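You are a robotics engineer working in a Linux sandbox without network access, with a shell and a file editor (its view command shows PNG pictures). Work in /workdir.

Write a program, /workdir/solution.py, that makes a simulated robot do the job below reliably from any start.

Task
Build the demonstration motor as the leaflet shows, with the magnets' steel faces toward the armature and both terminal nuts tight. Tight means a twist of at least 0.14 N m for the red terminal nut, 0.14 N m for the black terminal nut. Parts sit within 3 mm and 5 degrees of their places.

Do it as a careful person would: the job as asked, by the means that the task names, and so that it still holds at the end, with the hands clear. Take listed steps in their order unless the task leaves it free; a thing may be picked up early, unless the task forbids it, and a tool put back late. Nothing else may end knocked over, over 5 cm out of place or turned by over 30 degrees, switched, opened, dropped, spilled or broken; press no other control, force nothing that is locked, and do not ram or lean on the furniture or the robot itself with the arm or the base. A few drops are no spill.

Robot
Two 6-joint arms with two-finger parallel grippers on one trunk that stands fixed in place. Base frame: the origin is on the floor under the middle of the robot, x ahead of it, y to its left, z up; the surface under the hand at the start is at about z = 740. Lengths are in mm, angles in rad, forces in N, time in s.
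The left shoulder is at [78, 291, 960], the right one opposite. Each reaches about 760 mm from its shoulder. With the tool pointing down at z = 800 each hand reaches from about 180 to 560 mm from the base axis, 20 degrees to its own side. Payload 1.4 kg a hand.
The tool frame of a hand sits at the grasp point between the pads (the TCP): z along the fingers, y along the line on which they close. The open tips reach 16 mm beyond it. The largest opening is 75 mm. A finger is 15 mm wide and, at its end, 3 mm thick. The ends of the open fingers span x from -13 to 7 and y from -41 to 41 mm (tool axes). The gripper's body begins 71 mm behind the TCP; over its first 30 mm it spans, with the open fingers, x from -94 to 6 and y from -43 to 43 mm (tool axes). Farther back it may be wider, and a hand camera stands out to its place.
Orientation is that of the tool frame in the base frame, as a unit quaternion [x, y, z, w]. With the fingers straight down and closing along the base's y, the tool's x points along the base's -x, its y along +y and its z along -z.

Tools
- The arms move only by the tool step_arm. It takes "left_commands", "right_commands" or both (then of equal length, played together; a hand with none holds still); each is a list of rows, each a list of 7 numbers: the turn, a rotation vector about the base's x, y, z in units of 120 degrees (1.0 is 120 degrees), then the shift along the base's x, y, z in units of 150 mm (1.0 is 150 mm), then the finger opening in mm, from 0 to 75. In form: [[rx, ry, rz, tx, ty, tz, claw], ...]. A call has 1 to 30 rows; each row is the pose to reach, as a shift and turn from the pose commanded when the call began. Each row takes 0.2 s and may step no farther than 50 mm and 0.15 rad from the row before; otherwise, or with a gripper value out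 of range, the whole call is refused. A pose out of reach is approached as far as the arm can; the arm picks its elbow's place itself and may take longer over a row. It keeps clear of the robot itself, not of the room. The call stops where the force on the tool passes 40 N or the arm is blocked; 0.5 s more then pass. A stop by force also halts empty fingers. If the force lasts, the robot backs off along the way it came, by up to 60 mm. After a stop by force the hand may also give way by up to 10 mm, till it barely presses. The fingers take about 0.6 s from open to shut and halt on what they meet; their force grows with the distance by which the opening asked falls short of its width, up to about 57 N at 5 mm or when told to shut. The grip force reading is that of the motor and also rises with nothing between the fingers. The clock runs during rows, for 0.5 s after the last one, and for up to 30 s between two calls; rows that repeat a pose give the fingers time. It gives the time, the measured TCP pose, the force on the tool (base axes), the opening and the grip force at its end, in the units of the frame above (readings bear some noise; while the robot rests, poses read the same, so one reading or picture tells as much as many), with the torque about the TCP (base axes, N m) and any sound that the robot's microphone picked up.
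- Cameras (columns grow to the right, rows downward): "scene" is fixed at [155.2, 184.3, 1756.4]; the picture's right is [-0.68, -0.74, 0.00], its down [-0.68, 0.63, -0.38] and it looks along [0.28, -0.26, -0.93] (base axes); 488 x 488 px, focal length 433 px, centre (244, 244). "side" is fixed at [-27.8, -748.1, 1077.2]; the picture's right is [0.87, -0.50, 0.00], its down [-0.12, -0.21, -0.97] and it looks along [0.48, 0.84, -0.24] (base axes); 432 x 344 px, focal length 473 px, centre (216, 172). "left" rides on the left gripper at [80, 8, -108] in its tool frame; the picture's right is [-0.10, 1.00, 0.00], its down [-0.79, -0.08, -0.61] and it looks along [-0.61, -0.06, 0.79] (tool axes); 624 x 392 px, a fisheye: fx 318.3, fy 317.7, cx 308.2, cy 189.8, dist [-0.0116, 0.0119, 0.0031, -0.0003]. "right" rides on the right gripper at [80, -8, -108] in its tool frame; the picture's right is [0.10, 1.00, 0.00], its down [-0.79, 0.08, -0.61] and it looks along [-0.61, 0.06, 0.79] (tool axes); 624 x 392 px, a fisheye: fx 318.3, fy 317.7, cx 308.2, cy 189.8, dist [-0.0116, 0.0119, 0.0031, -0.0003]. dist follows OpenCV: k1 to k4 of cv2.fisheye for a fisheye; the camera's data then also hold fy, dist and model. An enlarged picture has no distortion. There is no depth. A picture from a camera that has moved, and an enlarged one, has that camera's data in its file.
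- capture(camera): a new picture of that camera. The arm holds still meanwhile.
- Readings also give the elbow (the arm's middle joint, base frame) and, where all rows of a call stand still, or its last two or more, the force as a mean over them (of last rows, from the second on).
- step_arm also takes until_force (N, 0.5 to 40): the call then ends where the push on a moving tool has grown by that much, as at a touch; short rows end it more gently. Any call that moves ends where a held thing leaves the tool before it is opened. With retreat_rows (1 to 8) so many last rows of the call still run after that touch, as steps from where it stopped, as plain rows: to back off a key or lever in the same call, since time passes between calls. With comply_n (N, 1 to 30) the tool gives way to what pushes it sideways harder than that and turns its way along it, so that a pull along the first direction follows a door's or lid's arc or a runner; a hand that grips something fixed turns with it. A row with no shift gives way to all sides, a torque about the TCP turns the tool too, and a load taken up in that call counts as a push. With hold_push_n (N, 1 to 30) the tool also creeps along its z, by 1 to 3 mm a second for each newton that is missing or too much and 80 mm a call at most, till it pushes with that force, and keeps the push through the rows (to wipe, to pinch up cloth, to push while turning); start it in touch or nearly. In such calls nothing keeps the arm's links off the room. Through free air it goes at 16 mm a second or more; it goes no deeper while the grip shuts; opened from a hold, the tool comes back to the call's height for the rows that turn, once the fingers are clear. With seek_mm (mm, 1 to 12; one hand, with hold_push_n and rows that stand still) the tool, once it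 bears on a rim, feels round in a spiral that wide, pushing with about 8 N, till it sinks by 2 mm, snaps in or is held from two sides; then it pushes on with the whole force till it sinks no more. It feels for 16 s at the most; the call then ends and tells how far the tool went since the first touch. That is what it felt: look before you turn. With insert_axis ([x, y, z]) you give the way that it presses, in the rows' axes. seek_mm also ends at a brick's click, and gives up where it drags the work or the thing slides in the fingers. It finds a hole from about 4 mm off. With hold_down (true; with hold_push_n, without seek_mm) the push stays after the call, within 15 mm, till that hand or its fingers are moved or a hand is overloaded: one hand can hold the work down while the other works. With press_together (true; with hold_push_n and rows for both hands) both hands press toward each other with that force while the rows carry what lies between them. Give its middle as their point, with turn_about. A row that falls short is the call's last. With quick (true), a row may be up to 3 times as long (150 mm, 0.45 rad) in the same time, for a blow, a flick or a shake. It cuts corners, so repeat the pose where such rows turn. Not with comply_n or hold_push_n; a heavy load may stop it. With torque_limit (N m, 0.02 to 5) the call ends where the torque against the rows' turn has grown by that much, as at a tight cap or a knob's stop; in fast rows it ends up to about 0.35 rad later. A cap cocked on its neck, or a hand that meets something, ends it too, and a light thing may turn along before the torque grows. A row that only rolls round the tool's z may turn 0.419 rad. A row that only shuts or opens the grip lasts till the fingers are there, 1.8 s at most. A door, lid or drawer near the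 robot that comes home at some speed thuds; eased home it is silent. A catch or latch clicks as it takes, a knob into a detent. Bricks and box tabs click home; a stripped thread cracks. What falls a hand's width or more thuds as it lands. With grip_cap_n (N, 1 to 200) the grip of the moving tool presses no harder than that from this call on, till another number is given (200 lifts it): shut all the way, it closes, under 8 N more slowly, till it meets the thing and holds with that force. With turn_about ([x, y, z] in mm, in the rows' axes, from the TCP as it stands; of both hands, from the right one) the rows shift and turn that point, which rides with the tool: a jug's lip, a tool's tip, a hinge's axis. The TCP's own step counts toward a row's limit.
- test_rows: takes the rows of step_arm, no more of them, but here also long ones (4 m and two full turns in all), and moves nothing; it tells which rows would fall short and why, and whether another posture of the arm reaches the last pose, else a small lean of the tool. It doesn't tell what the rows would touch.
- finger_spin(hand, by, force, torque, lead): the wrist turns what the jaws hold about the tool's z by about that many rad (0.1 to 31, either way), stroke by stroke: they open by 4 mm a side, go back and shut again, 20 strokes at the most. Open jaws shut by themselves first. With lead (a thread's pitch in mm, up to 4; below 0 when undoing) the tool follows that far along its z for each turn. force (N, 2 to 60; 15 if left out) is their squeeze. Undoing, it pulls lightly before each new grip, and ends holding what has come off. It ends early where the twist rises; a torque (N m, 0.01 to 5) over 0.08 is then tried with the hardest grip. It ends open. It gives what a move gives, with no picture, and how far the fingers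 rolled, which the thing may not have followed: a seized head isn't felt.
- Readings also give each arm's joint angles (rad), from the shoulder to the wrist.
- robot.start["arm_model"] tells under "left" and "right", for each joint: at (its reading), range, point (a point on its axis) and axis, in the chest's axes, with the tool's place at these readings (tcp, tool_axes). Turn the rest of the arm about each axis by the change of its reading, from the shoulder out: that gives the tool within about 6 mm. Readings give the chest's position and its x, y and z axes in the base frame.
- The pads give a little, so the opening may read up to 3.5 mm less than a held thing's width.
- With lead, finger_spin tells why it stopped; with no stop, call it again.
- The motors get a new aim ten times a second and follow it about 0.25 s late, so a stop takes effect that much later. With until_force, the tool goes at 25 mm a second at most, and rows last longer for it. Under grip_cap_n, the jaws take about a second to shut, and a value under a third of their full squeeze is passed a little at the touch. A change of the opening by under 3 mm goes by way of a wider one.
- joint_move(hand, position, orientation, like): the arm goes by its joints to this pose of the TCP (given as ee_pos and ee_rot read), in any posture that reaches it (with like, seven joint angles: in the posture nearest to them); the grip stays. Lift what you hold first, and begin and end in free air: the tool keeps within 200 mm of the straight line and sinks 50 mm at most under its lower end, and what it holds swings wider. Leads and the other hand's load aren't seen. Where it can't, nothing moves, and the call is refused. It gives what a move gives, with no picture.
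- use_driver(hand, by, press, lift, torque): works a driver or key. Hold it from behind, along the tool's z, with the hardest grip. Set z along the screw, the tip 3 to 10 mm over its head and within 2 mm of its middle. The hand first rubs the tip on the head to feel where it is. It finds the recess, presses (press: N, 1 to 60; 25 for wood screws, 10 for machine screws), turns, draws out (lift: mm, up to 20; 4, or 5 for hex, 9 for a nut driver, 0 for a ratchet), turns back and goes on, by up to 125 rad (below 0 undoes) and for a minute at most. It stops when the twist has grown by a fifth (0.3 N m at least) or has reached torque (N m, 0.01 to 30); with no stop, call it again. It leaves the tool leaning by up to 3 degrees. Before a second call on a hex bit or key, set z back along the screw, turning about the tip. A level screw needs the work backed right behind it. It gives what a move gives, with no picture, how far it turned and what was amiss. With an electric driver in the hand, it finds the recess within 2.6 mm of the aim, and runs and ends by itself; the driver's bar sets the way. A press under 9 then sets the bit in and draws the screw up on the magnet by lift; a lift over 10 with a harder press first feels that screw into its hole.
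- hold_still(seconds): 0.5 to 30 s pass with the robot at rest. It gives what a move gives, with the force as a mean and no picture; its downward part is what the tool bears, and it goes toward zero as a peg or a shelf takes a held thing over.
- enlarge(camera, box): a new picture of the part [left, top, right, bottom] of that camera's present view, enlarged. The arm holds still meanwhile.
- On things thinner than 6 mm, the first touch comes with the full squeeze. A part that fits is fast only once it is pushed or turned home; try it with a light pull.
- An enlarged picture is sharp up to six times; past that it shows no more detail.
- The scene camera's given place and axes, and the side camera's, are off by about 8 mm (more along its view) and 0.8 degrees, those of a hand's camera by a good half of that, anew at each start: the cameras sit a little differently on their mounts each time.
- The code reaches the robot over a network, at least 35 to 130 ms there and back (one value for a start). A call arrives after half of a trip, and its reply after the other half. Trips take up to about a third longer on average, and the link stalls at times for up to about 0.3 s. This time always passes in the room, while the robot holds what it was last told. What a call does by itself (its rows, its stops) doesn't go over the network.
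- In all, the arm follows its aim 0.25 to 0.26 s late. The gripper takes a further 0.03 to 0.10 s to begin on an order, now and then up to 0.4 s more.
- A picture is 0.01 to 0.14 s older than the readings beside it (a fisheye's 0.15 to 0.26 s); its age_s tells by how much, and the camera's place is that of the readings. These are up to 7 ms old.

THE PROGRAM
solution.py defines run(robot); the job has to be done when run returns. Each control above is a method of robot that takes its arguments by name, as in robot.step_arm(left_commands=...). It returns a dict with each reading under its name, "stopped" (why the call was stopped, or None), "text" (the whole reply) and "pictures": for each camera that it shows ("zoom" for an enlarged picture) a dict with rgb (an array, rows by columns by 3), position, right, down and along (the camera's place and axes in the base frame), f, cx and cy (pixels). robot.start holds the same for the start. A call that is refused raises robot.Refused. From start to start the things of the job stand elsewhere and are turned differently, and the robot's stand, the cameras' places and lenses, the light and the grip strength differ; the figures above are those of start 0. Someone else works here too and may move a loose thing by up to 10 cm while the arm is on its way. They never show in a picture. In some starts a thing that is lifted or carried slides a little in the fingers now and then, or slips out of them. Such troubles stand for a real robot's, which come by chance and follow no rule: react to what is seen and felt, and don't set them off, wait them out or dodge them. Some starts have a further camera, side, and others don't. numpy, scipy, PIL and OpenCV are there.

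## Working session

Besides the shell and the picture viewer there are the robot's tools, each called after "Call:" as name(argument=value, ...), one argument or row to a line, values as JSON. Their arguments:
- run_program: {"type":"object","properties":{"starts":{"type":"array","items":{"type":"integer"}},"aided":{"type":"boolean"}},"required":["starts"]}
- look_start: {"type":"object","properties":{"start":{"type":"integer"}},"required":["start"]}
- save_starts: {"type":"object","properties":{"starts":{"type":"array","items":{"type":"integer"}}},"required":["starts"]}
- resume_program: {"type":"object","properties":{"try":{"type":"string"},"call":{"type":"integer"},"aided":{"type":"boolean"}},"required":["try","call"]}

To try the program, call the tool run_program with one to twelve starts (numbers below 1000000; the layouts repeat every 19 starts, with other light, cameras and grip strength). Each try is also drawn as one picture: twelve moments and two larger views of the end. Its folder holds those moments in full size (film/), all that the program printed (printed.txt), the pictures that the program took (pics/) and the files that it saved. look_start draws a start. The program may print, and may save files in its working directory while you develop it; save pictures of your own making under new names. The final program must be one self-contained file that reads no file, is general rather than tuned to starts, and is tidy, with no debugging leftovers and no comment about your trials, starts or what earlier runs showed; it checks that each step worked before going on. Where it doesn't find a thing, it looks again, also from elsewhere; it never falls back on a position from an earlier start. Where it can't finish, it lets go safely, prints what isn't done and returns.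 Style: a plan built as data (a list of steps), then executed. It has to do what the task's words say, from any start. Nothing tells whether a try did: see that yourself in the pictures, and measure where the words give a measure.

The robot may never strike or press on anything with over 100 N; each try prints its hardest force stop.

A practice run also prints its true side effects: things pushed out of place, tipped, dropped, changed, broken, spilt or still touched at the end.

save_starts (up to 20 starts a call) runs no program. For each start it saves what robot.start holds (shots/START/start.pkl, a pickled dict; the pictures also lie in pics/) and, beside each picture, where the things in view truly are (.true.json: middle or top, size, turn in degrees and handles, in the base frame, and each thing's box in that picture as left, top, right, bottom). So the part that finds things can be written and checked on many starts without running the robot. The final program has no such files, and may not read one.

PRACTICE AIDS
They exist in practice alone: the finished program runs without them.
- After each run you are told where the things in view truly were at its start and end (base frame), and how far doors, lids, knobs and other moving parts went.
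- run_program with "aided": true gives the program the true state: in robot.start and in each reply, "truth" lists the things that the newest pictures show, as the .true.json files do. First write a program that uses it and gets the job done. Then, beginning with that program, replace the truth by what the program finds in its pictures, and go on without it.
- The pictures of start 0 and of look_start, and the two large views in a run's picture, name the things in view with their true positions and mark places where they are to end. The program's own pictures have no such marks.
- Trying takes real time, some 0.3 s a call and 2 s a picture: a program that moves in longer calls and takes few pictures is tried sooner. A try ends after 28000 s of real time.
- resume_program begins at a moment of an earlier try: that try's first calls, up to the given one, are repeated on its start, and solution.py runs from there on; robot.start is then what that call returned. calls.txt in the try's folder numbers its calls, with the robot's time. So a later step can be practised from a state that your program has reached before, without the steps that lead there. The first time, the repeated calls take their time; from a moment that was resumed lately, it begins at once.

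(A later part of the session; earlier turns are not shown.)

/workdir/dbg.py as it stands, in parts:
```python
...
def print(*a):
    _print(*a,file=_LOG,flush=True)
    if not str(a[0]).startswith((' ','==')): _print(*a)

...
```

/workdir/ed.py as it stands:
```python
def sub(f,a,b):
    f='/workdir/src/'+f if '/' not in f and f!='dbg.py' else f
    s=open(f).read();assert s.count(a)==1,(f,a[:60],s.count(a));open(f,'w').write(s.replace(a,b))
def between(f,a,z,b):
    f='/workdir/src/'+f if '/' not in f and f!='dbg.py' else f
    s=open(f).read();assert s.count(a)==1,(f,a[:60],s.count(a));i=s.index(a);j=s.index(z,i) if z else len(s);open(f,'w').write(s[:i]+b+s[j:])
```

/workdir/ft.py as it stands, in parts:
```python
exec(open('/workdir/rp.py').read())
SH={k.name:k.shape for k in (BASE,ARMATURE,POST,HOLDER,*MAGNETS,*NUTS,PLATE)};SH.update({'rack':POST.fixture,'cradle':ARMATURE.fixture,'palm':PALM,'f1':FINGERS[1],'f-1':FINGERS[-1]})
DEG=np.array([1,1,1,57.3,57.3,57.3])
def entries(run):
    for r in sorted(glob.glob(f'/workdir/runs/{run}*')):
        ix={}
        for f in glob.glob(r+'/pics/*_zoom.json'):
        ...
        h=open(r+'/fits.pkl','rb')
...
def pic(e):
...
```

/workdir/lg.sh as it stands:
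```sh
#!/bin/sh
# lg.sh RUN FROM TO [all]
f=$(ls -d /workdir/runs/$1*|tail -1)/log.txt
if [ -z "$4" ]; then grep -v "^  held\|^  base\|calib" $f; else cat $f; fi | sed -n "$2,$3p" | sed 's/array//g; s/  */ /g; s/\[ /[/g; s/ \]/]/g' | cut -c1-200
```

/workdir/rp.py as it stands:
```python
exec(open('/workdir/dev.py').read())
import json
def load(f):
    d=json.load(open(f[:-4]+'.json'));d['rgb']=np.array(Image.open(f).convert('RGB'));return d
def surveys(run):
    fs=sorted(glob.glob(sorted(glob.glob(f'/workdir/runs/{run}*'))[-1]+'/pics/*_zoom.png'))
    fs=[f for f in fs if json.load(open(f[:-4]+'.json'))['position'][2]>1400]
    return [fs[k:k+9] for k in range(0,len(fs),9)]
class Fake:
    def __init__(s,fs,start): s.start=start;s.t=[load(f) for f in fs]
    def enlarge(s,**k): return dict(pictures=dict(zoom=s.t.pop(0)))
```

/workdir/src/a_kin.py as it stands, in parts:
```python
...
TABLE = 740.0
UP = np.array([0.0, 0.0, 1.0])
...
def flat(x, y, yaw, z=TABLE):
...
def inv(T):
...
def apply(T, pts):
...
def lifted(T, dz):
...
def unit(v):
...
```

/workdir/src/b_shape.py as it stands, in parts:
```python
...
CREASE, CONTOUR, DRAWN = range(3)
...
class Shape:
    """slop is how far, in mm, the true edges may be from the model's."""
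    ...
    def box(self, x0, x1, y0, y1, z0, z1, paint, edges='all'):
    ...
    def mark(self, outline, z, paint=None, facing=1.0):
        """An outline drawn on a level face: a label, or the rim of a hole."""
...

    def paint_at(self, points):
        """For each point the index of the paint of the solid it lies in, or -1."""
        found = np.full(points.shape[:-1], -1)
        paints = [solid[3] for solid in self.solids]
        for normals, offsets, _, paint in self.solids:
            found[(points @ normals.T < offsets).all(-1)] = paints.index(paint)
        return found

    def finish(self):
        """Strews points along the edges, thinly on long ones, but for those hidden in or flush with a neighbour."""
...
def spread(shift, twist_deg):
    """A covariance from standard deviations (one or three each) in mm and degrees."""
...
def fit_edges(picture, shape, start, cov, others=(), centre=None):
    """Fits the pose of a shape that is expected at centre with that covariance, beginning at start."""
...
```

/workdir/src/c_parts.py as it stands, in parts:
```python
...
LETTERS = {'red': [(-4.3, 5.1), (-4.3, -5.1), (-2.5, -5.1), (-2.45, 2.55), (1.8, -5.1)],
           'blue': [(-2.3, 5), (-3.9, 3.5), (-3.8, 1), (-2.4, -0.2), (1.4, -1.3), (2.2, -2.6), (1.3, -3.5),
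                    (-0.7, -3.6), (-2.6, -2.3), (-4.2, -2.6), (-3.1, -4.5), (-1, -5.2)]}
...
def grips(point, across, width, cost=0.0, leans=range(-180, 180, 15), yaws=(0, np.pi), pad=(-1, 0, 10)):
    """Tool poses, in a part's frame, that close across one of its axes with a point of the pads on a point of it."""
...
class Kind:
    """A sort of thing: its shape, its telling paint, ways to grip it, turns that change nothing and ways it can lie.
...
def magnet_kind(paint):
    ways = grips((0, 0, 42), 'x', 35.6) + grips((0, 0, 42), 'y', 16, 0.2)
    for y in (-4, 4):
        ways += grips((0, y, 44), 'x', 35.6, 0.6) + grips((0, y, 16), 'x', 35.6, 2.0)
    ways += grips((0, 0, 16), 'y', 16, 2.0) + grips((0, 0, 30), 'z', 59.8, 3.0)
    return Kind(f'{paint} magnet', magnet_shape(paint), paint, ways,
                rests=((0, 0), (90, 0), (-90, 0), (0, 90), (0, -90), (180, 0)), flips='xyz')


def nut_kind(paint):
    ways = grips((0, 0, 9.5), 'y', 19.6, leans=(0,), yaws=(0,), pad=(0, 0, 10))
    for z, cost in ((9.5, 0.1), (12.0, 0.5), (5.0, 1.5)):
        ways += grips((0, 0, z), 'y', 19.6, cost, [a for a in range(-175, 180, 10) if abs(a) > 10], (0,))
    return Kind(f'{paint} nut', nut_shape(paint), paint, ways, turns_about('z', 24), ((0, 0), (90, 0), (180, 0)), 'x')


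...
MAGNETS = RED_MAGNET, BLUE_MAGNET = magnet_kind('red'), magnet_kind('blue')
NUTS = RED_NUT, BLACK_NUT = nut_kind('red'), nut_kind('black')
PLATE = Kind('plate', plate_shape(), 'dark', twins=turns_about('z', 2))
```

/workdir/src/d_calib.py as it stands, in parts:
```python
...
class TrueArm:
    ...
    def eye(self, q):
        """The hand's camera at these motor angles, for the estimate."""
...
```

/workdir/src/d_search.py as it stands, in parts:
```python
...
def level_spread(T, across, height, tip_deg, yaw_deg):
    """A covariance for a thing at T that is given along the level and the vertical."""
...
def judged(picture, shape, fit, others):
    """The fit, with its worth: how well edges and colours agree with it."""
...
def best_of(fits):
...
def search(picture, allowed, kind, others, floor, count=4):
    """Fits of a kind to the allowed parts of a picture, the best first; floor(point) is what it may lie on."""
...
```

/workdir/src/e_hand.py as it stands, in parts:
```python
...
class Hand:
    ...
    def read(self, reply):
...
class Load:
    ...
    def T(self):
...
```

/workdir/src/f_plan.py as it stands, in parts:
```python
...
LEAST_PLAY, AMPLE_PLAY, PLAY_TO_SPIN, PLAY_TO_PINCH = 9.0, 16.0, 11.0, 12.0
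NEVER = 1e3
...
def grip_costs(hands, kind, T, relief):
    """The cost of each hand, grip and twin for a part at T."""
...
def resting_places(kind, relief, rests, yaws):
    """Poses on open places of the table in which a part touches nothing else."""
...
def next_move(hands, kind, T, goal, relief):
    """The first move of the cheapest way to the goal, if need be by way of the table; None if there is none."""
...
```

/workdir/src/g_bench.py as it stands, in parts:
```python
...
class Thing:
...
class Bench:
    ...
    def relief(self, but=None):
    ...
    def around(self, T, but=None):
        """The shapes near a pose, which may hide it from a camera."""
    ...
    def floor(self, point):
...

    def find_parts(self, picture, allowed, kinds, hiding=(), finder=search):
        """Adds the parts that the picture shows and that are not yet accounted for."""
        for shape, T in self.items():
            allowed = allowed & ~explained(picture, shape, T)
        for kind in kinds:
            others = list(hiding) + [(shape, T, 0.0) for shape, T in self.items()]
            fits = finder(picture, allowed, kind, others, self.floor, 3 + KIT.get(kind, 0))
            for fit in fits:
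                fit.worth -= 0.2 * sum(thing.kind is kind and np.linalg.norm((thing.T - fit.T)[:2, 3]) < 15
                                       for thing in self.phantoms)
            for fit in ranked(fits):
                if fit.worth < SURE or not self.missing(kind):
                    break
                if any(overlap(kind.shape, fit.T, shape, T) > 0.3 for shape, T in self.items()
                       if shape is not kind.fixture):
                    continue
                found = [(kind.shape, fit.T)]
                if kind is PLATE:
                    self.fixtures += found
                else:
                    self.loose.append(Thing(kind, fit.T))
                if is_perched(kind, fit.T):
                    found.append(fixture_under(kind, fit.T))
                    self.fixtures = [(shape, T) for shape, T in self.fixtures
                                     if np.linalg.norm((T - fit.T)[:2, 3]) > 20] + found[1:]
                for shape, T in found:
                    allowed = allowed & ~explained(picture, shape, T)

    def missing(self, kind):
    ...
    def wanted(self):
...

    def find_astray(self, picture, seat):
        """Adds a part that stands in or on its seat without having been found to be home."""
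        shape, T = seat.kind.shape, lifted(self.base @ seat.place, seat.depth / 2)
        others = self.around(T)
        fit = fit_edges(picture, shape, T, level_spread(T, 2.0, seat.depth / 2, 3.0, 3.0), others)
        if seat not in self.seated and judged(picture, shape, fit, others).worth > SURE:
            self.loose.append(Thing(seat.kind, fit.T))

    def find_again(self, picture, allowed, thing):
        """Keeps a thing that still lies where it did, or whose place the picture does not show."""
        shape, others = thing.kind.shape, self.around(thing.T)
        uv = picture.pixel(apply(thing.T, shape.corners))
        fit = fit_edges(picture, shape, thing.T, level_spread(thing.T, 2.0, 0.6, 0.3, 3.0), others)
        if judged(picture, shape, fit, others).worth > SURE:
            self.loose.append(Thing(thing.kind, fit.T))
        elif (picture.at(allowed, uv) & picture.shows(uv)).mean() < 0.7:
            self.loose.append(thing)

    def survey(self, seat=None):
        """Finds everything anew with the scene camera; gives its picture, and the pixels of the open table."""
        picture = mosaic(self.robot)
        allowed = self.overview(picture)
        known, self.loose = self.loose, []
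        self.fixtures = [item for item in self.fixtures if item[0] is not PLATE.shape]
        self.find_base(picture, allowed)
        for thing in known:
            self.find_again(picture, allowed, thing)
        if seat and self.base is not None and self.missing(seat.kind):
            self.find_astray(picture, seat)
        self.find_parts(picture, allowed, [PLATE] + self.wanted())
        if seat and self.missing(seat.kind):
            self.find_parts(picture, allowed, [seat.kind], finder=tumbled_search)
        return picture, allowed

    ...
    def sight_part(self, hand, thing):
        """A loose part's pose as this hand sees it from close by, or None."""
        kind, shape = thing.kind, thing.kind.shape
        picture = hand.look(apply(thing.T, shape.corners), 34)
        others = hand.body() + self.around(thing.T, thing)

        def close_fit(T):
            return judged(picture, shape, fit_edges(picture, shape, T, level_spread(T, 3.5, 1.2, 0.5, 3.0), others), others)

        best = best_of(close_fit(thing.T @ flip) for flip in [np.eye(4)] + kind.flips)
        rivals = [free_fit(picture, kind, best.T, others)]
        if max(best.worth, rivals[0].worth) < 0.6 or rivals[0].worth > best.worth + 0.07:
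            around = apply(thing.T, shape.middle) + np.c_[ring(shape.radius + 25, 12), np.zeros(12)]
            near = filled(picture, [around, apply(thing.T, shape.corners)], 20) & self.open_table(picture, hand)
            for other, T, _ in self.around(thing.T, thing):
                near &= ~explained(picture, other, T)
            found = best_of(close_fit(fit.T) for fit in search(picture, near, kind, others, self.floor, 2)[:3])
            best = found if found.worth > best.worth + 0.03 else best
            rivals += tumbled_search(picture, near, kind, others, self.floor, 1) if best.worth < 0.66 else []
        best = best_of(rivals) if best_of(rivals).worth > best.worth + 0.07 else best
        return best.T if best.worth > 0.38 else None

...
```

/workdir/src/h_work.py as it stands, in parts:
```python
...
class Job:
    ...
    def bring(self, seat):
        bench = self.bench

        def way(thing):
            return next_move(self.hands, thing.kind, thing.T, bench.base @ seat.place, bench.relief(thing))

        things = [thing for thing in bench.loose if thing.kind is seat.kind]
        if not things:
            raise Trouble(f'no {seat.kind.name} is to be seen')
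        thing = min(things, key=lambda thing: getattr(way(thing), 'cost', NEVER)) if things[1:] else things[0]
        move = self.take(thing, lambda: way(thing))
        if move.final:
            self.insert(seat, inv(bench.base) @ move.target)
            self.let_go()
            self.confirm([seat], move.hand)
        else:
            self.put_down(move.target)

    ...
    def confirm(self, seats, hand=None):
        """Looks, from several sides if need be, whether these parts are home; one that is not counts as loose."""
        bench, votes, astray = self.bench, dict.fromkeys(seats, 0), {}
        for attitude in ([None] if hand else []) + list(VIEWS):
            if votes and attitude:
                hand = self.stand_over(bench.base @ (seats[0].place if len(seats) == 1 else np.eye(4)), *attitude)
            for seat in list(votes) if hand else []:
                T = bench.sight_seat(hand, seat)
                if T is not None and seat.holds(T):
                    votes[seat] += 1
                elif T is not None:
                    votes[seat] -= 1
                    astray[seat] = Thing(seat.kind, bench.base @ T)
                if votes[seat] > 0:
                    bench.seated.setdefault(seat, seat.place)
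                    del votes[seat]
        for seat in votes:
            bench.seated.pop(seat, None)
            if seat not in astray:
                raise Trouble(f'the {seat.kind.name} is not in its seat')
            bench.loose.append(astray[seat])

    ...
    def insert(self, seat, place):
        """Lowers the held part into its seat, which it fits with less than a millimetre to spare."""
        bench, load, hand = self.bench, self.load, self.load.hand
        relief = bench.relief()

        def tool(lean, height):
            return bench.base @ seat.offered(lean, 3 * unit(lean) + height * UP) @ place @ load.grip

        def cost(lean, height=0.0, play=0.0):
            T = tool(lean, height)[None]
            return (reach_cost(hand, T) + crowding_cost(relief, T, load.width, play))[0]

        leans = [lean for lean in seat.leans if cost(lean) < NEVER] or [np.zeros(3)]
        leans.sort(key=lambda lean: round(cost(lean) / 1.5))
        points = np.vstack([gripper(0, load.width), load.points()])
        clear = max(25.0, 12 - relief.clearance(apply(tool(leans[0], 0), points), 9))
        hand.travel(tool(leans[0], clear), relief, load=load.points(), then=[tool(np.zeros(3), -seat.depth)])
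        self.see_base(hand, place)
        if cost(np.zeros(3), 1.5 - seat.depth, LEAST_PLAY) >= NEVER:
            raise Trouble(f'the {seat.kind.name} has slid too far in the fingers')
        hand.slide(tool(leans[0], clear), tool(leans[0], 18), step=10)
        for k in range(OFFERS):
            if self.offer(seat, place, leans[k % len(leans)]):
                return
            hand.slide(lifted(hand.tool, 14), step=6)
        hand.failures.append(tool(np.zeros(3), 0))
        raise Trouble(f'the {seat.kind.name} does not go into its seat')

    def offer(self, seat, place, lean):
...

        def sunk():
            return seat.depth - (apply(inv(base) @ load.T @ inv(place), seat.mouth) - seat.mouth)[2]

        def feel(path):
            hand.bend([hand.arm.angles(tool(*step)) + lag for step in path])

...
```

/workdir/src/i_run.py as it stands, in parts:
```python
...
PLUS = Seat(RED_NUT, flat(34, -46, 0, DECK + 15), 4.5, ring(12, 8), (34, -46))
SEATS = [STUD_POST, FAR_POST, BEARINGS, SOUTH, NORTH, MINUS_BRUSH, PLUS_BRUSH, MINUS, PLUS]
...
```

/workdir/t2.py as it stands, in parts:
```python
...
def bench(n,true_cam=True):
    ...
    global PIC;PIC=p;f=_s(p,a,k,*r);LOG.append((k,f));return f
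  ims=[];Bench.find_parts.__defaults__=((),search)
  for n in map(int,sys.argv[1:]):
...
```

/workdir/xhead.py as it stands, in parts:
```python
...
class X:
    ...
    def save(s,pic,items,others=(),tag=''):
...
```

```bash
cd /workdir; grep -c "fits\[1:\] else 1" src/g_bench.py; F="s/np.float64//g; s/'[a-z]\{4\} [-0-9,]*',\? \?//g"; ./lg.sh 029_start30 1 400 | sed -n '/== stand the blue/,/FAILED/p' | sed "$F" | cut -c1-170; echo; ./lg.sh 029_start30 1 400 a | sed -n '/TESTDROP post/,/== lay/p' | sed "$F" | cut -c1-170 | head -20; echo;  ./lg.sh 029_start20 1 400 a | sed -n '/TESTDROP brush holder row 2/,/== screw/p' | sed "$F" | cut -c1-170 | head -24
```

```text
1
== stand the blue magnet at S c229 t323 cpu65
 part v49 w0.60 s0.73 n244 (([736.4, -271.7, 737.9]), ([-0.5, 2.8, -1.9, -0. , -0.1, -0.1]))
 down err [-1.7 -0.3 -2.4]
 took blue magnet right z[0.7 0.6 -0.5] w35.6 op35.7 cost7.8 final False slack[3.2 -0.2 2.4 -0.1 -0.7 0.1] t343
 put_down
 part v52 w0.71 s0.76 n259 (([340.1, -239.6, 740.1]), ([0.1, -0.4, 0.2, 0.3, -0. , 0.3]))
 took blue magnet right z[-0.1 -0.2 -1.] w35.6 op35.7 cost0.6 final True slack[-0.2 -0.1 0.4 -0.1 -0.6 0.] t368
 TESTDROP blue magnet row 3/11 at [354.2 -151.2 873.1] c 260
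stand the blue magnet at S: let go for practice
 survey v54 c274 base (([352.3, 6.6]), 34) ['blut 375,-188 lying'] wanted []
 truth [([403.0, -188.0, 758.0], 43.0, 90)]
 part v55 w0.76 s0.77 n346 (([375.3, -187.2, 757.3]), ([-0.4, -0.2, -0.2, -0.1, -0.2, -0.1]))
 took blue magnet right z[-0. -0. -1.] w16.0 op15.6 cost10.0 final False slack[0.6 -0.3 0.3 -0.4 -0.5 0.] t397
 put_down
 part v58 w0.65 s0.78 n343 (([336.6, -237.2, 758.9]), ([1. , -1.5, 4.1, 0.1, 0.1, 0.3]))
 took blue magnet right z[0.4 -0.6 -0.7] w16.0 op15.4 cost5.3 final False slack[0.8 0.1 0.5 -0.1 -0.6 0.] t429
 put_down
 test_rows 28 (row 5: the arm would meet the robot's body; short by 3.0 mm and 0.035 rad; another posture of the arm reaches the last pose)
stand the blue magnet at S: the right arm does not reach there
 put_down
 survey v62 c325 base (([352.3, 6.6]), 34) [] wanted []
 truth [([472.0, -82.0, 770.0], -79.0, 0)]
 part v63 w0.82 s0.87 n193 (([473. , -90.7, 799.6]), ([0.4, -1.9, 59.7, 0.3, 179.9, 0.3]))
 part v64 w0.74 s0.76 n219 (([475.1, -91.8, 738.3]), ([-1.2, 1.9, 61.3, -0.8, 179.9, -0.1]))
 part v65 w0.82 s0.86 n193 (([472.6, -91.1, 799.5]), ([-0.7, -2.2, 61.2, -0.2, -179.9, -0.2]))
 part v66 w0.76 s0.79 n192 (([475.6, -92. , 738.4]), ([-1. , 2.5, 61.1, -0.6, 179.9, 0.2]))
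 part v67 w0.82 s0.86 n193 (([472.6, -91.3, 799.5]), ([-0.8, -2.7, 61.1, 0.7, -180. , -0.1]))
 part v68 w0.75 s0.78 n189 (([475.6, -92.2, 738.1]), ([-1.1, 2.6, 61.5, -0.7, 179.9, 0.1]))
 part v69 w0.81 s0.85 n193 (([472.5, -90.9, 799.4]), ([-1.3, -2.7, 61.4, 0.7, -179.9, -0.2]))
 part v70 w0.75 s0.78 n197 (([475.5, -92.1, 738.2]), ([-1.3, 2.4, 61.2, -0.3, 179.9, 0.2]))
 part v71 w0.83 s0.88 n193 (([472.6, -91.1, 799.3]), ([-1. , -2.6, 61.2, 0.3, -179.9, -0.2]))
 part v72 w0.75 s0.78 n193 (([475.5, -92. , 738.4]), ([-1. , 2.5, 60.9, -0.5, 179.9, 0.1]))
stand the blue magnet at S: no grip reaches the blue magnet
 survey v73 c400 base (([352.3, 6.6]), 34) [] wanted []
 truth [([472.0, -82.0, 770.0], -79.0, 0)]
 part v74 w0.84 s0.88 n193 (([472.9, -91.2, 799.3]), ([0.4, -2.3, 60.9, -0.1, -179.9, -0.3]))
 part v75 w0.76 s0.78 n192 (([475.3, -91.9, 738.1]), ([-0.7, 2.2, 61.2, -1.2, 179.9, -0.1]))
 part v76 w0.82 s0.86 n193 (([472.7, -90.9, 799.3]), ([-0.8, -2.3, 61.2, 0.5, -179.8, -0.2]))
 part v77 w0.76 s0.78 n193 (([475.3, -92.2, 738.4]), ([-1.3, 2.1, 60.9, -0.8, 179.9, 0.3]))
 part v78 w0.82 s0.86 n193 (([472.6, -91. , 799.3]), ([-1.1, -2.4, 60.9, 0.6, -179.9, -0.3]))
 part v79 w0.76 s0.79 n191 (([475.7, -91.7, 738.2]), ([-0.8, 2.7, 61.1, -0.7, 179.9, 0.2]))
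 part v80 w0.85 s0.89 n193 (([472.8, -91. , 799.4]), ([-0.8, -2.5, 61.1, 0.3, -179.9, -0.2]))
 part v81 w0.76 s0.79 n192 (([475.5, -91.9, 738.4]), ([-1. , 2.1, 60.9, -0.4, 179.9, 0.2]))
 part v82 w0.85 s0.88 n193 (([472.3, -91.7, 799.]), ([-0.3, -3. , 60.5, 1. , -180. , -0.1]))
 part v83 w0.75 s0.78 n193 (([475.5, -91.8, 738.3]), ([-0.4, 2.9, 60.6, -0.7, 179.9, 0.2]))
stand the blue magnet at S: no grip reaches the blue magnet
FAILED stand the blue magnet at S

 TESTDROP post row 2/12 at [449.5 185.1 826.8] c 96
stand a post in the other slot: let go for practice
 survey v22 c110 base (([352.1, 7.2]), 34) ['post 466,204 lying'] wanted []
 truth [([400.0, 49.0, 777.0], -146.0, 0), ([455.0, 186.0, 744.0], 68.0, 90)]
 part v23 w0.84 s0.86 n139 (([467. , 207.3, 741.6]), ([2.3, 0.5, -3.1, 0.1, -0.2, 0.1]))
 held v24 w1.75 s0.75 n103 [0.7 0.5 0.3 -0. -0.6 0.1] op25.4 0.75 0.72 0.72
 took post left z[-0. -0.3 -1.] w26.0 op25.4 cost17.3 final False slack[1. 0.5 -0.2 -0. -0.8 0.1] t174
 put_down
 STOP stopped in row 15 (left hand): the held thing left the tool; the commanded pose is now the measured one
stand a post in the other slot: stopped in row 15 (left hand): the held thing left the tool; the commanded pose is now the measured one
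 survey v25 c136 base (([352.1, 7.2]), 34) ['post 416,175 lying'] wanted []
 truth [([400.0, 49.0, 777.0], -146.0, 0), ([384.0, 170.0, 744.0], -136.0, 90)]
 part v26 w0.75 s0.80 n171 (([413.9, 173.5, 742.8]), ([1.1, 0.9, 2.4, 0. , -0.5, 0.1]))
 held v27 w1.87 s0.87 n93 [-0. 0.4 0.3 0.1 0.3 0.1] op24.8 0.87 0.87 0.87
 took post left z[0.6 0.3 -0.7] w26.0 op24.8 cost9.1 final False slack[0.4 0.4 0.8 0.1 0.2 0.1] t204
 put_down
 held v28 w1.71 s0.71 n93 [-0. 0. -0.1 -0. -0. 0.] op24.8 0.71 0.71 0.71 0.75 0.74 0.56 0.40
 part v29 w0.65 s0.71 n140 (([310. , 147.7, 739.8]), ([2. , 1.1, -0.2, 0.1, -0.2, -0.3]))
 held v30 w1.85 s0.85 n100 [-0.3 0.3 0.3 0.4 0.2 -0.1] op7.4 0.85 0.84 0.85
 took post left z[0. -0. -1.] w7.9 op7.4 cost0.0 final True slack[-0.1 0.3 1.3 0.4 0.1 -0.1] t230

 TESTDROP brush holder row 2/13 at [330.6 50.1 809.1] c 384
put a brush holder on the plus stud: let go for practice
 survey v90 c398 base (([357.9, -58.5]), 15) [] wanted []
 truth [([387.0, -18.0, 781.0], -164.0, 0), ([329.0, 65.0, 762.0], -49.0, 0)]
 part v91 w0.77 s0.89 n290 (([324.3, 66.9, 742.3]), ([-2. , 1. , 2.3, 0.1, 0.2, 0.2]))
 held v92 w1.82 s0.82 n128 [-0.4 0. 0.3 0.3 0.4 0.2] op15.0 0.82 0.81 0.82
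 took brush holder right z[-0. 0. -1.] w16.0 op15.0 cost2.4 final True slack[0.7 0. 3.1 0.3 0.1 0.2] t635
 held v93 w1.79 s0.79 n128 [-0. 0. 0.1 0.1 0. -0.] op15.0 0.79 0.80 0.80
 base v94 w0.75 s0.80 n420 [0.7 -1. 0.5 -0. 0.1 0.1]
put a brush holder on the plus stud: the brush holder has slid too far in the fingers
 held v95 w1.80 s0.80 n128 [-0. 0. 0.1 0. -0. -0.] op15.0 0.80 0.78 0.78
 put_down
 held v96 w1.79 s0.79 n128 [-0.1 0. 0. -0. 0.1 -0.] op15.0 0.79 0.76 0.77
 down err [-0.4 0.6 4.4]
 survey v97 c434 base (([357.9, -58.5]), 15) [] wanted []
 truth [([387.0, -18.0, 781.0], -164.0, 0), ([345.0, 88.0, 762.0], 20.0, 0)]
 part v98 w0.74 s0.87 n254 (([340.2, 90.2, 743.2]), ([0.4, 2.1, 3.2, 0.1, -0.2, 0.6]))
 held v99 w1.78 s0.78 n136 [0.3 -0. -0. 0. 0.3 -0.2] op14.9 0.78 0.78 0.79
 took brush holder right z[0. 0. -1.] w16.0 op14.9 cost2.6 final True slack[0.8 -0. 2.2 0. 0.2 -0.2] t679
 held v100 w1.80 s0.80 n136 [0. -0. -0.1 0. 0. -0.] op14.9 0.80 0.80 0.80
 base v101 w0.75 s0.79 n420 [0.9 -0.9 0.5 -0.3 0.1 0.1]
put a brush holder on the plus stud: the brush holder has slid too far in the fingers
 held v102 w1.83 s0.83 n136 [0. 0. -0. 0. 0. -0.] op14.9 0.83 0.83 0.83
 put_down
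```

```bash
cd /workdir; python3 - <<'E'
import re,glob,numpy as np
from PIL import Image
S=[]
for f in glob.glob('runs/02[89]*/log.txt'):
    for l in open(f):
        m=re.search(r'took .*slack\[(.*?)\]',l)
        if m: S.append([float(x) for x in m.group(1).split()])
S=np.array(S);print(len(S),S[:,:3].mean(0).round(1),S[:,:3].std(0).round(1),np.percentile(S[:,2],(0,5,25,50,75,95,100)))
W=Image.new('RGB',(1200,400))
for k,n in enumerate((63,64,55)): W.paste(Image.open(f'runs/029_start30/v{n:03d}.jpg').resize((400,400)),(400*k,0))
W.save('pics/m.png')
E
```

```text
196 [-0.   0.   0.6] [0.9 0.2 1.3] [-3.7   -1.225 -0.     0.5    1.225  2.125 11.3  ]
```

View /workdir/pics/m.png

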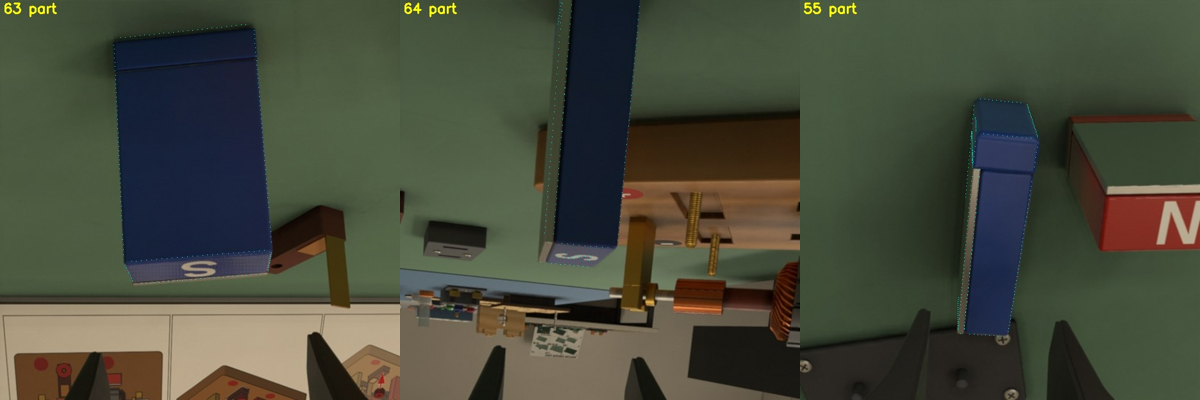

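```bash
cd /workdir; cat > t19.py <<'E'
exec(open('/workdir/ft.py').read())
def seam(paint):
    s = Shape(0.3).box(-17.8, 17.8, -7.7, 6.1, 9, 59.9, paint).box(-17.8, 17.8, -7.7, 7.9, 0.1, 9, paint)
    s.mark(np.vstack([LETTERS[paint], np.negative(LETTERS[paint])]) - [0.15, 0.9], 60)
    s.box(-17.9, 17.9, 6.1, 8, 9, 59.9, 'steel')
    s.lines += [(a, b, n1, n1, DRAWN) for a, b, n1, n2, _ in s.lines[:12] if a[2] == b[2] == 9 and n1[1] < .5]
    return s.finish()
NEW={k.name:seam(k.paint) for k in MAGNETS};K={k.name:k for k in MAGNETS}
R=[]
for run in sys.argv[1:]:
    G={}
    for e in entries(run):
        if e['who'] in('sight_part','sight_seat') and 'magnet' in e['sh']: G.setdefault(e['file'],[]).append(e)
    for g in G.values():
        e=g[0];p=pic(e);k=K[e['sh']];row=[]
        if e['start'][2,2]<-.9: continue
        for sh in(k.shape,NEW[k.name]):
            cov=lambda T:level_spread(T,3.5,1.2,.5,3) if e['who']=='sight_part' else spread(.6,.9)
            row.append([judged(p,sh,fit_edges(p,sh,T,cov(T),e['others']),e['others']).worth for T in e['start']@np.array([np.eye(4)]+k.flips)])
        row=np.array(row)
        if row.max()>.4: print(run[-2:],e['v'],e['who'][6:],k.paint[:3],'up' if e['start'][2,2]>.9 else 'ly',*[f'{r[0]:.2f}:'+','.join(f'{(x-r[0])*100:+.0f}' for x in r[1:]) for r in row])
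E
export OMP_NUM_THREADS=1; (python3 t19.py 028_start43 028_start44 028_start45 028_start46 028_start48 >/tmp/a.txt & python3 t19.py 029_start20 029_start22 029_start25 029_start27 029_start30 > /tmp/b.txt; wait); cat /tmp/a.txt /tmp/b.txt | paste - - 
```

```text
43 33 part blu up 0.73:-50,-32,-54 0.73:-53,-32,-54	43 39 seat blu up 0.71:-32,-45,-36 0.71:-41,-45,-36
43 40 part red up 0.79:-51,-8,-54 0.78:-51,-16,-54	43 46 seat red up 0.80:-54,-1,-65 0.83:-57,-16,-68
44 63 part blu up 0.78:-54,-10,-52 0.75:-51,-16,-49	44 69 seat blu up 0.84:-55,+1,-61 0.82:-52,-10,-59
44 70 part red up 0.80:-19,-9,-16 0.80:-21,-12,-16	44 72 part red up 0.82:-54,-9,-57 0.78:-50,-13,-54
44 78 seat red up 0.86:-60,-9,-61 0.83:-57,-18,-59	45 33 part blu up 0.76:-31,-25,-35 0.76:-50,-25,-39
45 39 seat blu up 0.71:-32,-14,-27 0.71:-40,-14,-27	45 41 seat blu up 0.47:-25,+3,-23 0.47:-28,+1,-22
45 42 part blu up 0.63:-30,-21,-26 0.63:-41,-21,-26	45 48 seat blu up 0.73:-31,-16,-30 0.73:-40,-16,-30
45 50 seat blu up 0.46:-25,+4,-21 0.45:-27,+3,-21	45 51 part blu up 0.67:-29,-25,-32 0.67:-40,-25,-32
45 57 seat blu up 0.81:-30,-22,-39 0.81:-43,-22,-39	45 59 seat blu up 0.72:-45,-21,-33 0.72:-49,-23,-33
45 60 part blu up 0.64:-28,-25,-28 0.64:-37,-25,-27	45 66 seat blu up 0.77:-30,-39,-32 0.77:-40,-39,-32
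45 68 seat blu up 0.45:-22,+2,-21 0.45:-25,-1,-22	45 69 part blu up 0.60:-31,-21,-28 0.60:-39,-21,-28
45 75 seat blu up 0.73:-31,-36,-29 0.73:-40,-36,-29	45 77 seat blu up 0.71:-44,-21,-32 0.71:-48,-22,-32
45 78 part blu up 0.58:-29,-17,-26 0.58:-37,-17,-26	45 84 seat blu up 0.71:-30,-14,-31 0.71:-38,-14,-31
45 86 seat blu up 0.47:-25,-2,-23 0.48:-28,-4,-23	45 87 part blu up 0.67:-31,-26,-31 0.67:-40,-26,-31
45 93 seat blu up 0.80:-32,-21,-40 0.80:-43,-21,-40	45 96 seat blu up 0.71:-47,-22,-52 0.71:-50,-23,-52
45 97 part blu up 0.62:-30,-21,-27 0.62:-41,-21,-27	45 103 seat blu up 0.71:-29,-14,-28 0.71:-37,-14,-28
45 105 seat blu up 0.47:-25,-19,-23 0.48:-29,-21,-24	45 106 part blu up 0.66:-29,-22,-27 0.66:-43,-22,-27
45 112 seat blu up 0.76:-30,-15,-30 0.76:-40,-15,-30	45 114 seat blu up 0.46:-24,+1,-22 0.47:-28,-1,-23
45 115 part blu up 0.66:-31,-24,-32 0.66:-41,-24,-32	45 121 seat blu up 0.82:-30,-21,-35 0.82:-43,-21,-35
45 123 seat blu up 0.72:-45,-22,-35 0.72:-49,-24,-35	45 124 part blu up 0.65:-29,-26,-26 0.65:-38,-26,-26
45 130 seat blu up 0.82:-32,-22,-38 0.82:-46,-22,-38	45 132 seat blu up 0.72:-48,-22,-34 0.72:-52,-24,-34
45 133 part blu up 0.64:-28,-24,-30 0.64:-37,-24,-30	45 139 seat blu up 0.81:-33,-21,-33 0.81:-44,-21,-33
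45 141 seat blu up 0.72:-43,-22,-34 0.72:-49,-23,-34	45 142 part blu up 0.64:-29,-22,-25 0.64:-41,-22,-26
45 148 seat blu up 0.84:-33,-23,-41 0.84:-46,-23,-41	45 150 seat blu up 0.45:-21,-0,-22 0.46:-25,-2,-22
45 151 part blu up 0.65:-28,-23,-28 0.65:-42,-23,-28	45 157 seat blu up 0.78:-32,-20,-34 0.78:-42,-20,-34
45 160 seat blu up 0.46:-24,+1,-22 0.47:-28,-2,-22	45 161 part blu up 0.65:-29,-23,-27 0.65:-42,-23,-27
45 167 seat blu up 0.70:-29,-13,-26 0.70:-37,-13,-26	45 169 seat blu up 0.72:-47,-22,-34 0.72:-51,-23,-34
45 170 part blu up 0.62:-30,-21,-30 0.62:-40,-21,-30	45 176 seat blu up 0.71:-30,-14,-29 0.71:-39,-14,-29
45 178 seat blu up 0.46:-23,+4,-22 0.46:-26,+1,-21	45 179 part blu up 0.66:-29,-22,-31 0.66:-44,-22,-31
45 187 seat blu up 0.78:-29,-22,-38 0.78:-44,-22,-38	45 189 seat blu up 0.73:-48,-22,-33 0.73:-51,-23,-33
45 190 part blu up 0.63:-28,-23,-32 0.63:-35,-23,-32	45 196 seat blu up 0.69:-27,-34,-26 0.69:-36,-34,-26
45 198 seat blu up 0.44:-21,+7,-19 0.43:-25,+6,-19	45 199 part blu up 0.63:-27,-23,-27 0.63:-40,-23,-27
45 209 seat blu up 0.76:-29,-39,-31 0.76:-40,-39,-31	45 211 seat blu up 0.44:-20,+1,-20 0.44:-24,-1,-20
45 212 part blu up 0.64:-28,-24,-24 0.64:-36,-24,-25	45 218 seat blu up 0.76:-30,-39,-30 0.76:-41,-39,-30
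45 220 seat blu up 0.45:-22,+1,-22 0.46:-26,-2,-22	45 221 part blu up 0.57:-32,-19,-26 0.57:-37,-19,-26
45 227 seat blu up 0.69:-29,-12,-25 0.69:-37,-12,-25	45 230 seat blu up 0.47:-24,-1,-23 0.48:-29,-4,-23
45 231 part blu up 0.64:-27,-21,-29 0.64:-36,-21,-29	45 239 seat blu up 0.74:-27,-37,-31 0.74:-38,-37,-31
45 241 seat blu up 0.44:-21,+3,-20 0.44:-23,+1,-20	45 242 part blu up 0.64:-28,-23,-29 0.64:-36,-23,-29
45 248 seat blu up 0.81:-30,-20,-33 0.81:-43,-20,-33	45 250 seat blu up 0.72:-48,-21,-34 0.72:-52,-23,-34
45 251 part blu up 0.62:-28,-22,-24 0.62:-39,-22,-24	45 257 seat blu up 0.69:-27,-34,-28 0.69:-36,-34,-28
45 259 seat blu up 0.73:-49,-22,-48 0.73:-52,-23,-46	45 260 part blu up 0.58:-29,-19,-22 0.58:-37,-19,-22
45 266 seat blu up 0.67:-28,-33,-24 0.67:-35,-33,-24	45 268 seat blu up 0.73:-48,-22,-34 0.73:-51,-23,-34
45 269 part blu up 0.64:-29,-24,-26 0.64:-42,-24,-27	45 275 seat blu up 0.72:-28,-36,-29 0.72:-37,-36,-29
45 277 seat blu up 0.71:-45,-21,-32 0.71:-48,-23,-32	45 278 part blu up 0.63:-28,-22,-25 0.63:-40,-22,-25
45 284 seat blu up 0.78:-30,-19,-29 0.78:-42,-19,-29	45 286 seat blu up 0.72:-48,-22,-35 0.72:-51,-23,-35
45 287 part blu up 0.64:-30,-23,-25 0.64:-37,-23,-26	45 293 seat blu up 0.68:-27,-33,-27 0.68:-36,-33,-27
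45 296 seat blu up 0.73:-48,-21,-54 0.73:-52,-23,-54	45 297 part blu up 0.59:-28,-20,-26 0.59:-38,-20,-26
45 303 seat blu up 0.64:-28,-31,-23 0.64:-35,-31,-23	45 305 seat blu up 0.70:-46,-20,-44 0.70:-49,-21,-44
45 306 part blu up 0.57:-29,-18,-25 0.57:-36,-18,-25	45 312 seat blu up 0.68:-26,-11,-23 0.68:-34,-11,-23
45 314 seat blu up 0.73:-49,-23,-34 0.73:-52,-24,-34	45 315 part blu up 0.62:-27,-22,-27 0.62:-39,-22,-27
45 325 seat blu up 0.74:-27,-37,-31 0.74:-37,-37,-31	45 327 seat blu up 0.72:-45,-21,-33 0.72:-49,-23,-33
45 328 part blu up 0.57:-28,-18,-25 0.57:-36,-18,-25	45 336 seat blu up 0.69:-28,-34,-24 0.69:-37,-34,-24
45 338 seat blu up 0.73:-48,-22,-35 0.73:-51,-23,-35	45 339 part blu up 0.59:-33,-19,-27 0.59:-38,-19,-27
45 345 seat blu up 0.68:-29,-34,-26 0.68:-37,-34,-26	45 347 seat blu up 0.44:-22,+2,-20 0.45:-26,-1,-21
45 348 part blu up 0.57:-30,-18,-22 0.57:-37,-18,-22	45 354 seat blu up 0.70:-28,-34,-28 0.70:-36,-34,-28
45 355 part red up 0.81:-53,-4,-55 0.82:-53,-14,-55	45 365 seat red up 0.86:-57,-2,-65 0.85:-56,-14,-64
46 33 part blu up 0.83:-57,-5,-56 0.83:-56,-15,-56	46 47 seat blu up 0.77:-49,+10,-52 0.82:-54,-8,-57
46 48 part red up 0.82:-54,-5,-56 0.82:-54,-14,-56	46 58 seat red up 0.90:-63,-5,-67 0.90:-63,-17,-67
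48 36 part blu up 0.83:-57,-9,-57 0.83:-58,-19,-57	48 38 part blu up 0.79:-53,-1,-50 0.79:-52,-11,-50
48 48 seat blu up 0.85:-55,+2,-59 0.82:-52,-8,-55	48 49 part red up 0.74:-47,-31,-50 0.74:-50,-31,-52
48 55 seat red up 0.89:-19,-34,-34 0.89:-35,-34,-34	20 49 seat blu up 0.87:-57,-1,-62 0.81:-52,-10,-57
20 68 seat red up 0.83:-30,-37,-43 0.83:-41,-37,-43	20 147 seat blu up 0.77:-36,-31,-39 0.77:-41,-33,-39
20 149 seat red up 0.78:-43,-11,-40 0.78:-45,-18,-40	22 57 seat blu up 0.78:-31,-36,-37 0.78:-40,-36,-37
22 170 seat blu up 0.81:-31,-14,-29 0.81:-33,-12,-29	25 65 seat blu up 0.75:-52,+12,-61 0.75:-52,-3,-61
25 67 seat blu up 0.83:-53,-22,-39 0.82:-43,-23,-41	25 69 seat blu up 0.73:-52,-6,-48 0.71:-51,-12,-47
25 82 seat red up 0.83:-36,-37,-39 0.83:-45,-37,-39	25 139 seat blu up 0.84:-56,-26,-45 0.81:-57,-25,-43
25 141 seat red up 0.88:-46,-6,-26 0.86:-46,-8,-26	27 138 seat blu up 0.88:-49,-5,-21 0.88:-51,-8,-21
27 155 seat red up 0.50:-25,-8,-10 0.51:-26,-10,-9	27 351 seat blu up 0.77:-53,-22,-44 0.76:-55,-23,-47
27 353 seat red up 0.77:-46,-21,-31 0.76:-49,-22,-35	30 93 seat red up 0.70:-32,-28,-34 0.70:-39,-28,-34
30 154 seat red up 0.82:-24,-36,-45 0.82:-31,-36,-45	
```

```bash
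cd /workdir; python3 - <<'E'
from ed import *
sub('src/b_shape.py','''    def paint_at(self, points):''','''    def seam(self, outline, z):
        """A level line on upright faces, which it follows anticlockwise."""
        points = np.c_[outline, np.full(len(outline), z)]
        self.lines += [(a, b, *[unit(np.cross(b - a, UP))] * 2, DRAWN) for a, b in zip(points, points[1:])]
        return self

    def paint_at(self, points):''')
sub('src/c_parts.py',"""    s.mark(np.vstack([LETTERS""","""    s.seam([(-17.8, 6.1), (-17.8, -7.7), (17.8, -7.7), (17.8, 6.1)], 9)
    s.mark(np.vstack([LETTERS""")
sub('src/c_parts.py',"(0, 90), (0, -90), (180, 0)), flips='xyz')","(0, 90), (0, -90)), flips='xyz')")
sub('src/g_bench.py',"""        best = best_of(close_fit(thing.T @ flip) for flip in [np.eye(4)] + kind.flips)
""","""        guesses = [thing.T @ flip for flip in kind.flips]
        best = best_of(close_fit(T) for T in [thing.T] + [T for T in guesses if T[2, 2] > -0.9 or kind in NUTS])
""")
E
cat t6.py | head -30; cat > t20.py <<'E'
exec(open('/workdir/t2.py').read().split("if __name__")[0])
b,d=bench(25);b.survey();b.base=flat(364,-30,np.radians(31));b.loose=[]
for s in SEATS[:8]: b.seated[s]=s.place
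k=RED_NUT;T=flat(490,-197,0)@k.rests[2];th=Thing(k,T);b.loose=[th];rel=b.relief(th)
take=grip_costs(b.hands,k,T,rel);print('take',take.min(),[(round(np.degrees(np.arccos(-G[2,2]))),round(c,1)) for G,c in zip(k.tools[:,0],take.min((0,2))) if c<NEVER][:14])
for r in k.rests:
    R=resting_places(k,rel,[r],np.radians(np.arange(0,360,60)));L=np.array([grip_costs(b.hands,k,P,rel) for P in R])
    print(len(R),[(round(np.degrees(np.arccos(-G[2,2]))),round(c,1)) for G,c in zip(k.tools[:,0],L.min((0,1,3))) if c<NEVER][:40])
m=next_move(b.hands,k,T,b.base@PLUS.place,rel);print(m and (m.cost,m.target))
E
python3 t20.py | sed 's/np.float64//g'
```

```text
exec(open('/workdir/t2.py').read().split("if __name__")[0])
def truebench(n):
    b,d=bench(n);p=mosaic(b.robot);b.overview(p)
    for t in d['truth']:
        k=K.get(t['name']);T=flat(*t['centre'][:2],np.radians(t['yaw']))
        if k is BASE: b.base=T
        elif k:
            if k.perch: T=T@k.perch[0];b.fixtures.append(fixture_under(k,T))
            if t['tilt']>45: T=T@pose((0,7,0))@k.rests[1]
            b.loose.append(Thing(k,T))
        elif 'plate' in t['name']: b.fixtures.append((PLATE.shape,T))
    return b
if __name__=='__main__':
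 for n in map(int,sys.argv[1:]):
    b=truebench(n);t0=time.time();c0=building_costs(b,SEATS,b.base[None])[0];r=best_drag(b,SEATS);out=f'{n} base {b.base[0,3]:.0f},{b.base[1,3]:.0f},{np.degrees(yaw_of(b.base)):.0f} cost {c0:.1f} t{time.time()-t0:.0f}'
    if r:
        m,bl=r;out+=f' -> {m.hand.name[0]} {m.target[0,3]:.0f},{m.target[1,3]:.0f},{np.degrees(yaw_of(m.target)):.0f} {[t.kind.name for t in bl]}';b.base=m.target
        for t in bl: t.T=resting_places(t.kind,b.relief(t),t.kind.rests[:1],[0])[0]
    out+=' |'
    for s in SEATS:
        for _ in range(4):
            ms=[(next_move(b.hands,s.kind,t.T,b.base@s.place,b.relief(t)),t) for t in b.loose if t.kind is s.kind]
            ms=[x for x in ms if x[0]]
            if not ms: out+=' NONE';break
            m,t=min(ms,key=lambda x:x[0].cost);out+=f' {m.hand.name[0]}{m.cost:.1f}'+('' if m.final else '>')
            if m.final: b.loose.remove(t);break
            t.T=m.target
        if s.kind in NUTS:
            a=arc_costs(b.hands,b.base[None],s,b.relief(),b.base);h,_,l,k=np.unravel_index(a.argmin(),a.shape);out+=f'(arc {"lr"[h]}{ARC_LENGTHS[l]} {a.min():.1f})'
        b.seated[s]=s.place
take 0.7614231532420012 [(175, (0.8)), (165, (1.2)), (145, (1.3)), (155, (1.0)), (165, (0.9)), (175, (0.8))]
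42 [(0, (0.0)), (35, (0.6)), (25, (0.3)), (15, (0.2)), (15, (0.5)), (25, (0.6)), (35, (0.8)), (25, (0.5)), (15, (0.4)), (15, (0.4)), (25, (0.5)), (35, (0.8)), (45, (1.2))]
42 [(125, (0.6)), (115, (0.3)), (105, (0.2)), (95, (0.1)), (85, (0.1)), (75, (0.2)), (65, (0.6)), (55, (0.6)), (65, (0.3)), (75, (0.2)), (85, (0.1)), (95, (0.1)), (105, (0.2)), (115, (0.6)), (125, (0.8)), (115, (0.5)), (105, (0.4)), (95, (0.3)), (85, (0.3)), (75, (0.4)), (65, (0.8)), (55, (0.8)), (65, (0.5)), (75, (0.4)), (85, (0.3)), (95, (0.3)), (105, (0.4)), (115, (0.8)), (125, (1.3)), (115, (1.0)), (105, (0.9)), (95, (0.8)), (85, (0.8)), (75, (0.9)), (65, (1.3)), (55, (1.3)), (65, (1.0)), (75, (0.9)), (85, (0.8)), (95, (0.8))]
42 [(175, (0.8)), (165, (1.2)), (145, (1.3)), (155, (1.0)), (165, (0.9)), (175, (0.8))]
None
```

```bash
cd /workdir; python3 - <<'E'
from ed import *
sub('src/c_parts.py',"""    return Kind(f'{paint} nut'""","""    for z, lean in ((11.0, 40), (11.0, 50), (5.0, 130)):
        ways += grips((0, 0, z), 'y', 19.6, 2.0, (lean, -lean), (0,), pad=(0.5, 0, 11.5))
    return Kind(f'{paint} nut'""")
sub('src/g_bench.py','''    def find_parts(self, picture, allowed, kinds, hiding=(), finder=search):
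        """Adds the parts that the picture shows and that are not yet accounted for."""''','''    def find_parts(self, picture, allowed, kinds, hiding=(), finder=search, seat=None):
        """Adds the parts that the picture shows and that are not yet accounted for; one may be at that seat."""''')
sub('src/g_bench.py','''            for fit in fits:
                fit.worth -= 0.2''','''            if seat and seat.kind is kind and seat not in self.seated and self.base is not None:
                fits.append(self.fit_at(picture, seat))
            for fit in fits:
                fit.worth -= 0.2''')
between('src/g_bench.py','    def find_astray(','    def find_again(','''    def fit_at(self, picture, seat):
        """A judged fit of a part that stands in or on its seat."""
        shape, T = seat.kind.shape, lifted(self.base @ seat.place, seat.depth / 2)
        others = self.around(T)
        fit = fit_edges(picture, shape, T, level_spread(T, 2.0, seat.depth / 2, 3.0, 3.0), others)
        return judged(picture, shape, fit, others)

''')
sub('src/g_bench.py','''        if seat and self.base is not None and self.missing(seat.kind):
            self.find_astray(picture, seat)
        self.find_parts(picture, allowed, [PLATE] + self.wanted())''','''        self.find_parts(picture, allowed, [PLATE] + self.wanted(), seat=seat)''')
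sub('src/h_work.py','''            if seat not in astray:
''','''            if seat not in astray:
                bench.phantoms.append(Thing(seat.kind, bench.base @ seat.place))
''')
sub('src/h_work.py','''        thing = min(things, key=''','''        things = [thing for thing in things if bench.floor(apply(thing.T, thing.kind.heart)) > TABLE] or things
        thing = min(things, key=''')
sub('src/h_work.py',"cost(np.zeros(3), 1.5 - seat.depth, LEAST_PLAY)","cost(np.zeros(3), 2.8 - seat.depth, LEAST_PLAY)")
sub('src/h_work.py','''        def sunk():
            return seat.depth - (apply(inv(base) @ load.T @ inv(place), seat.mouth) - seat.mouth)[2]
''','''        def sunk():
            """How far the part is in; beside the opening it is not in at all."""
            off = apply(inv(base) @ load.T @ inv(place), seat.mouth) - seat.mouth
            return seat.depth - off[2] if np.linalg.norm(off[:2]) < 5 else 0.0
''')
E
sed -i 's/((),search)/((),search,None)/' t2.py t14.py
python3 t20.py | sed 's/np.float64//g' | tail -5 | cut -c1-200
python3 - <<'E'
import re,glob,numpy as np
S=[]
for f in glob.glob('/workdir/runs/02[89]*/log.txt'):
    L=open(f).read().split('\n')
    for a,b in zip(L,L[1:]):
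        if 'OFFER' in b and 'True' in b: S.append((np.hypot(*map(float,re.search(r'at\[(.*?)\]',a).group(1).split())),b.split()[1]))
S.sort();print(len(S),[(round(float(a),1),b) for a,b in S[-8:]])
E
```

```text
take 0.7614231532420012 [(175, (0.8)), (165, (1.2)), (145, (1.3)), (155, (1.0)), (165, (0.9)), (175, (0.8)), (130, (2.4))]
42 [(0, (0.0)), (35, (0.6)), (25, (0.3)), (15, (0.2)), (15, (0.5)), (25, (0.6)), (35, (0.8)), (25, (0.5)), (15, (0.4)), (15, (0.4)), (25, (0.5)), (35, (0.8)), (45, (1.2)), (40, (1.7)), (50, (2.1))]
42 [(125, (0.6)), (115, (0.3)), (105, (0.2)), (95, (0.1)), (85, (0.1)), (75, (0.2)), (65, (0.6)), (55, (0.6)), (65, (0.3)), (75, (0.2)), (85, (0.1)), (95, (0.1)), (105, (0.2)), (115, (0.6)), (125, (0.
42 [(175, (0.8)), (165, (1.2)), (145, (1.3)), (155, (1.0)), (165, (0.9)), (175, (0.8)), (130, (2.4))]
None
118 [(2.2, 'blue'), (2.4, 'blue'), (2.4, 'post'), (2.5, 'red'), (2.6, 'red'), (2.7, 'blue'), (3.2, 'blue'), (7.5, 'black')]
```

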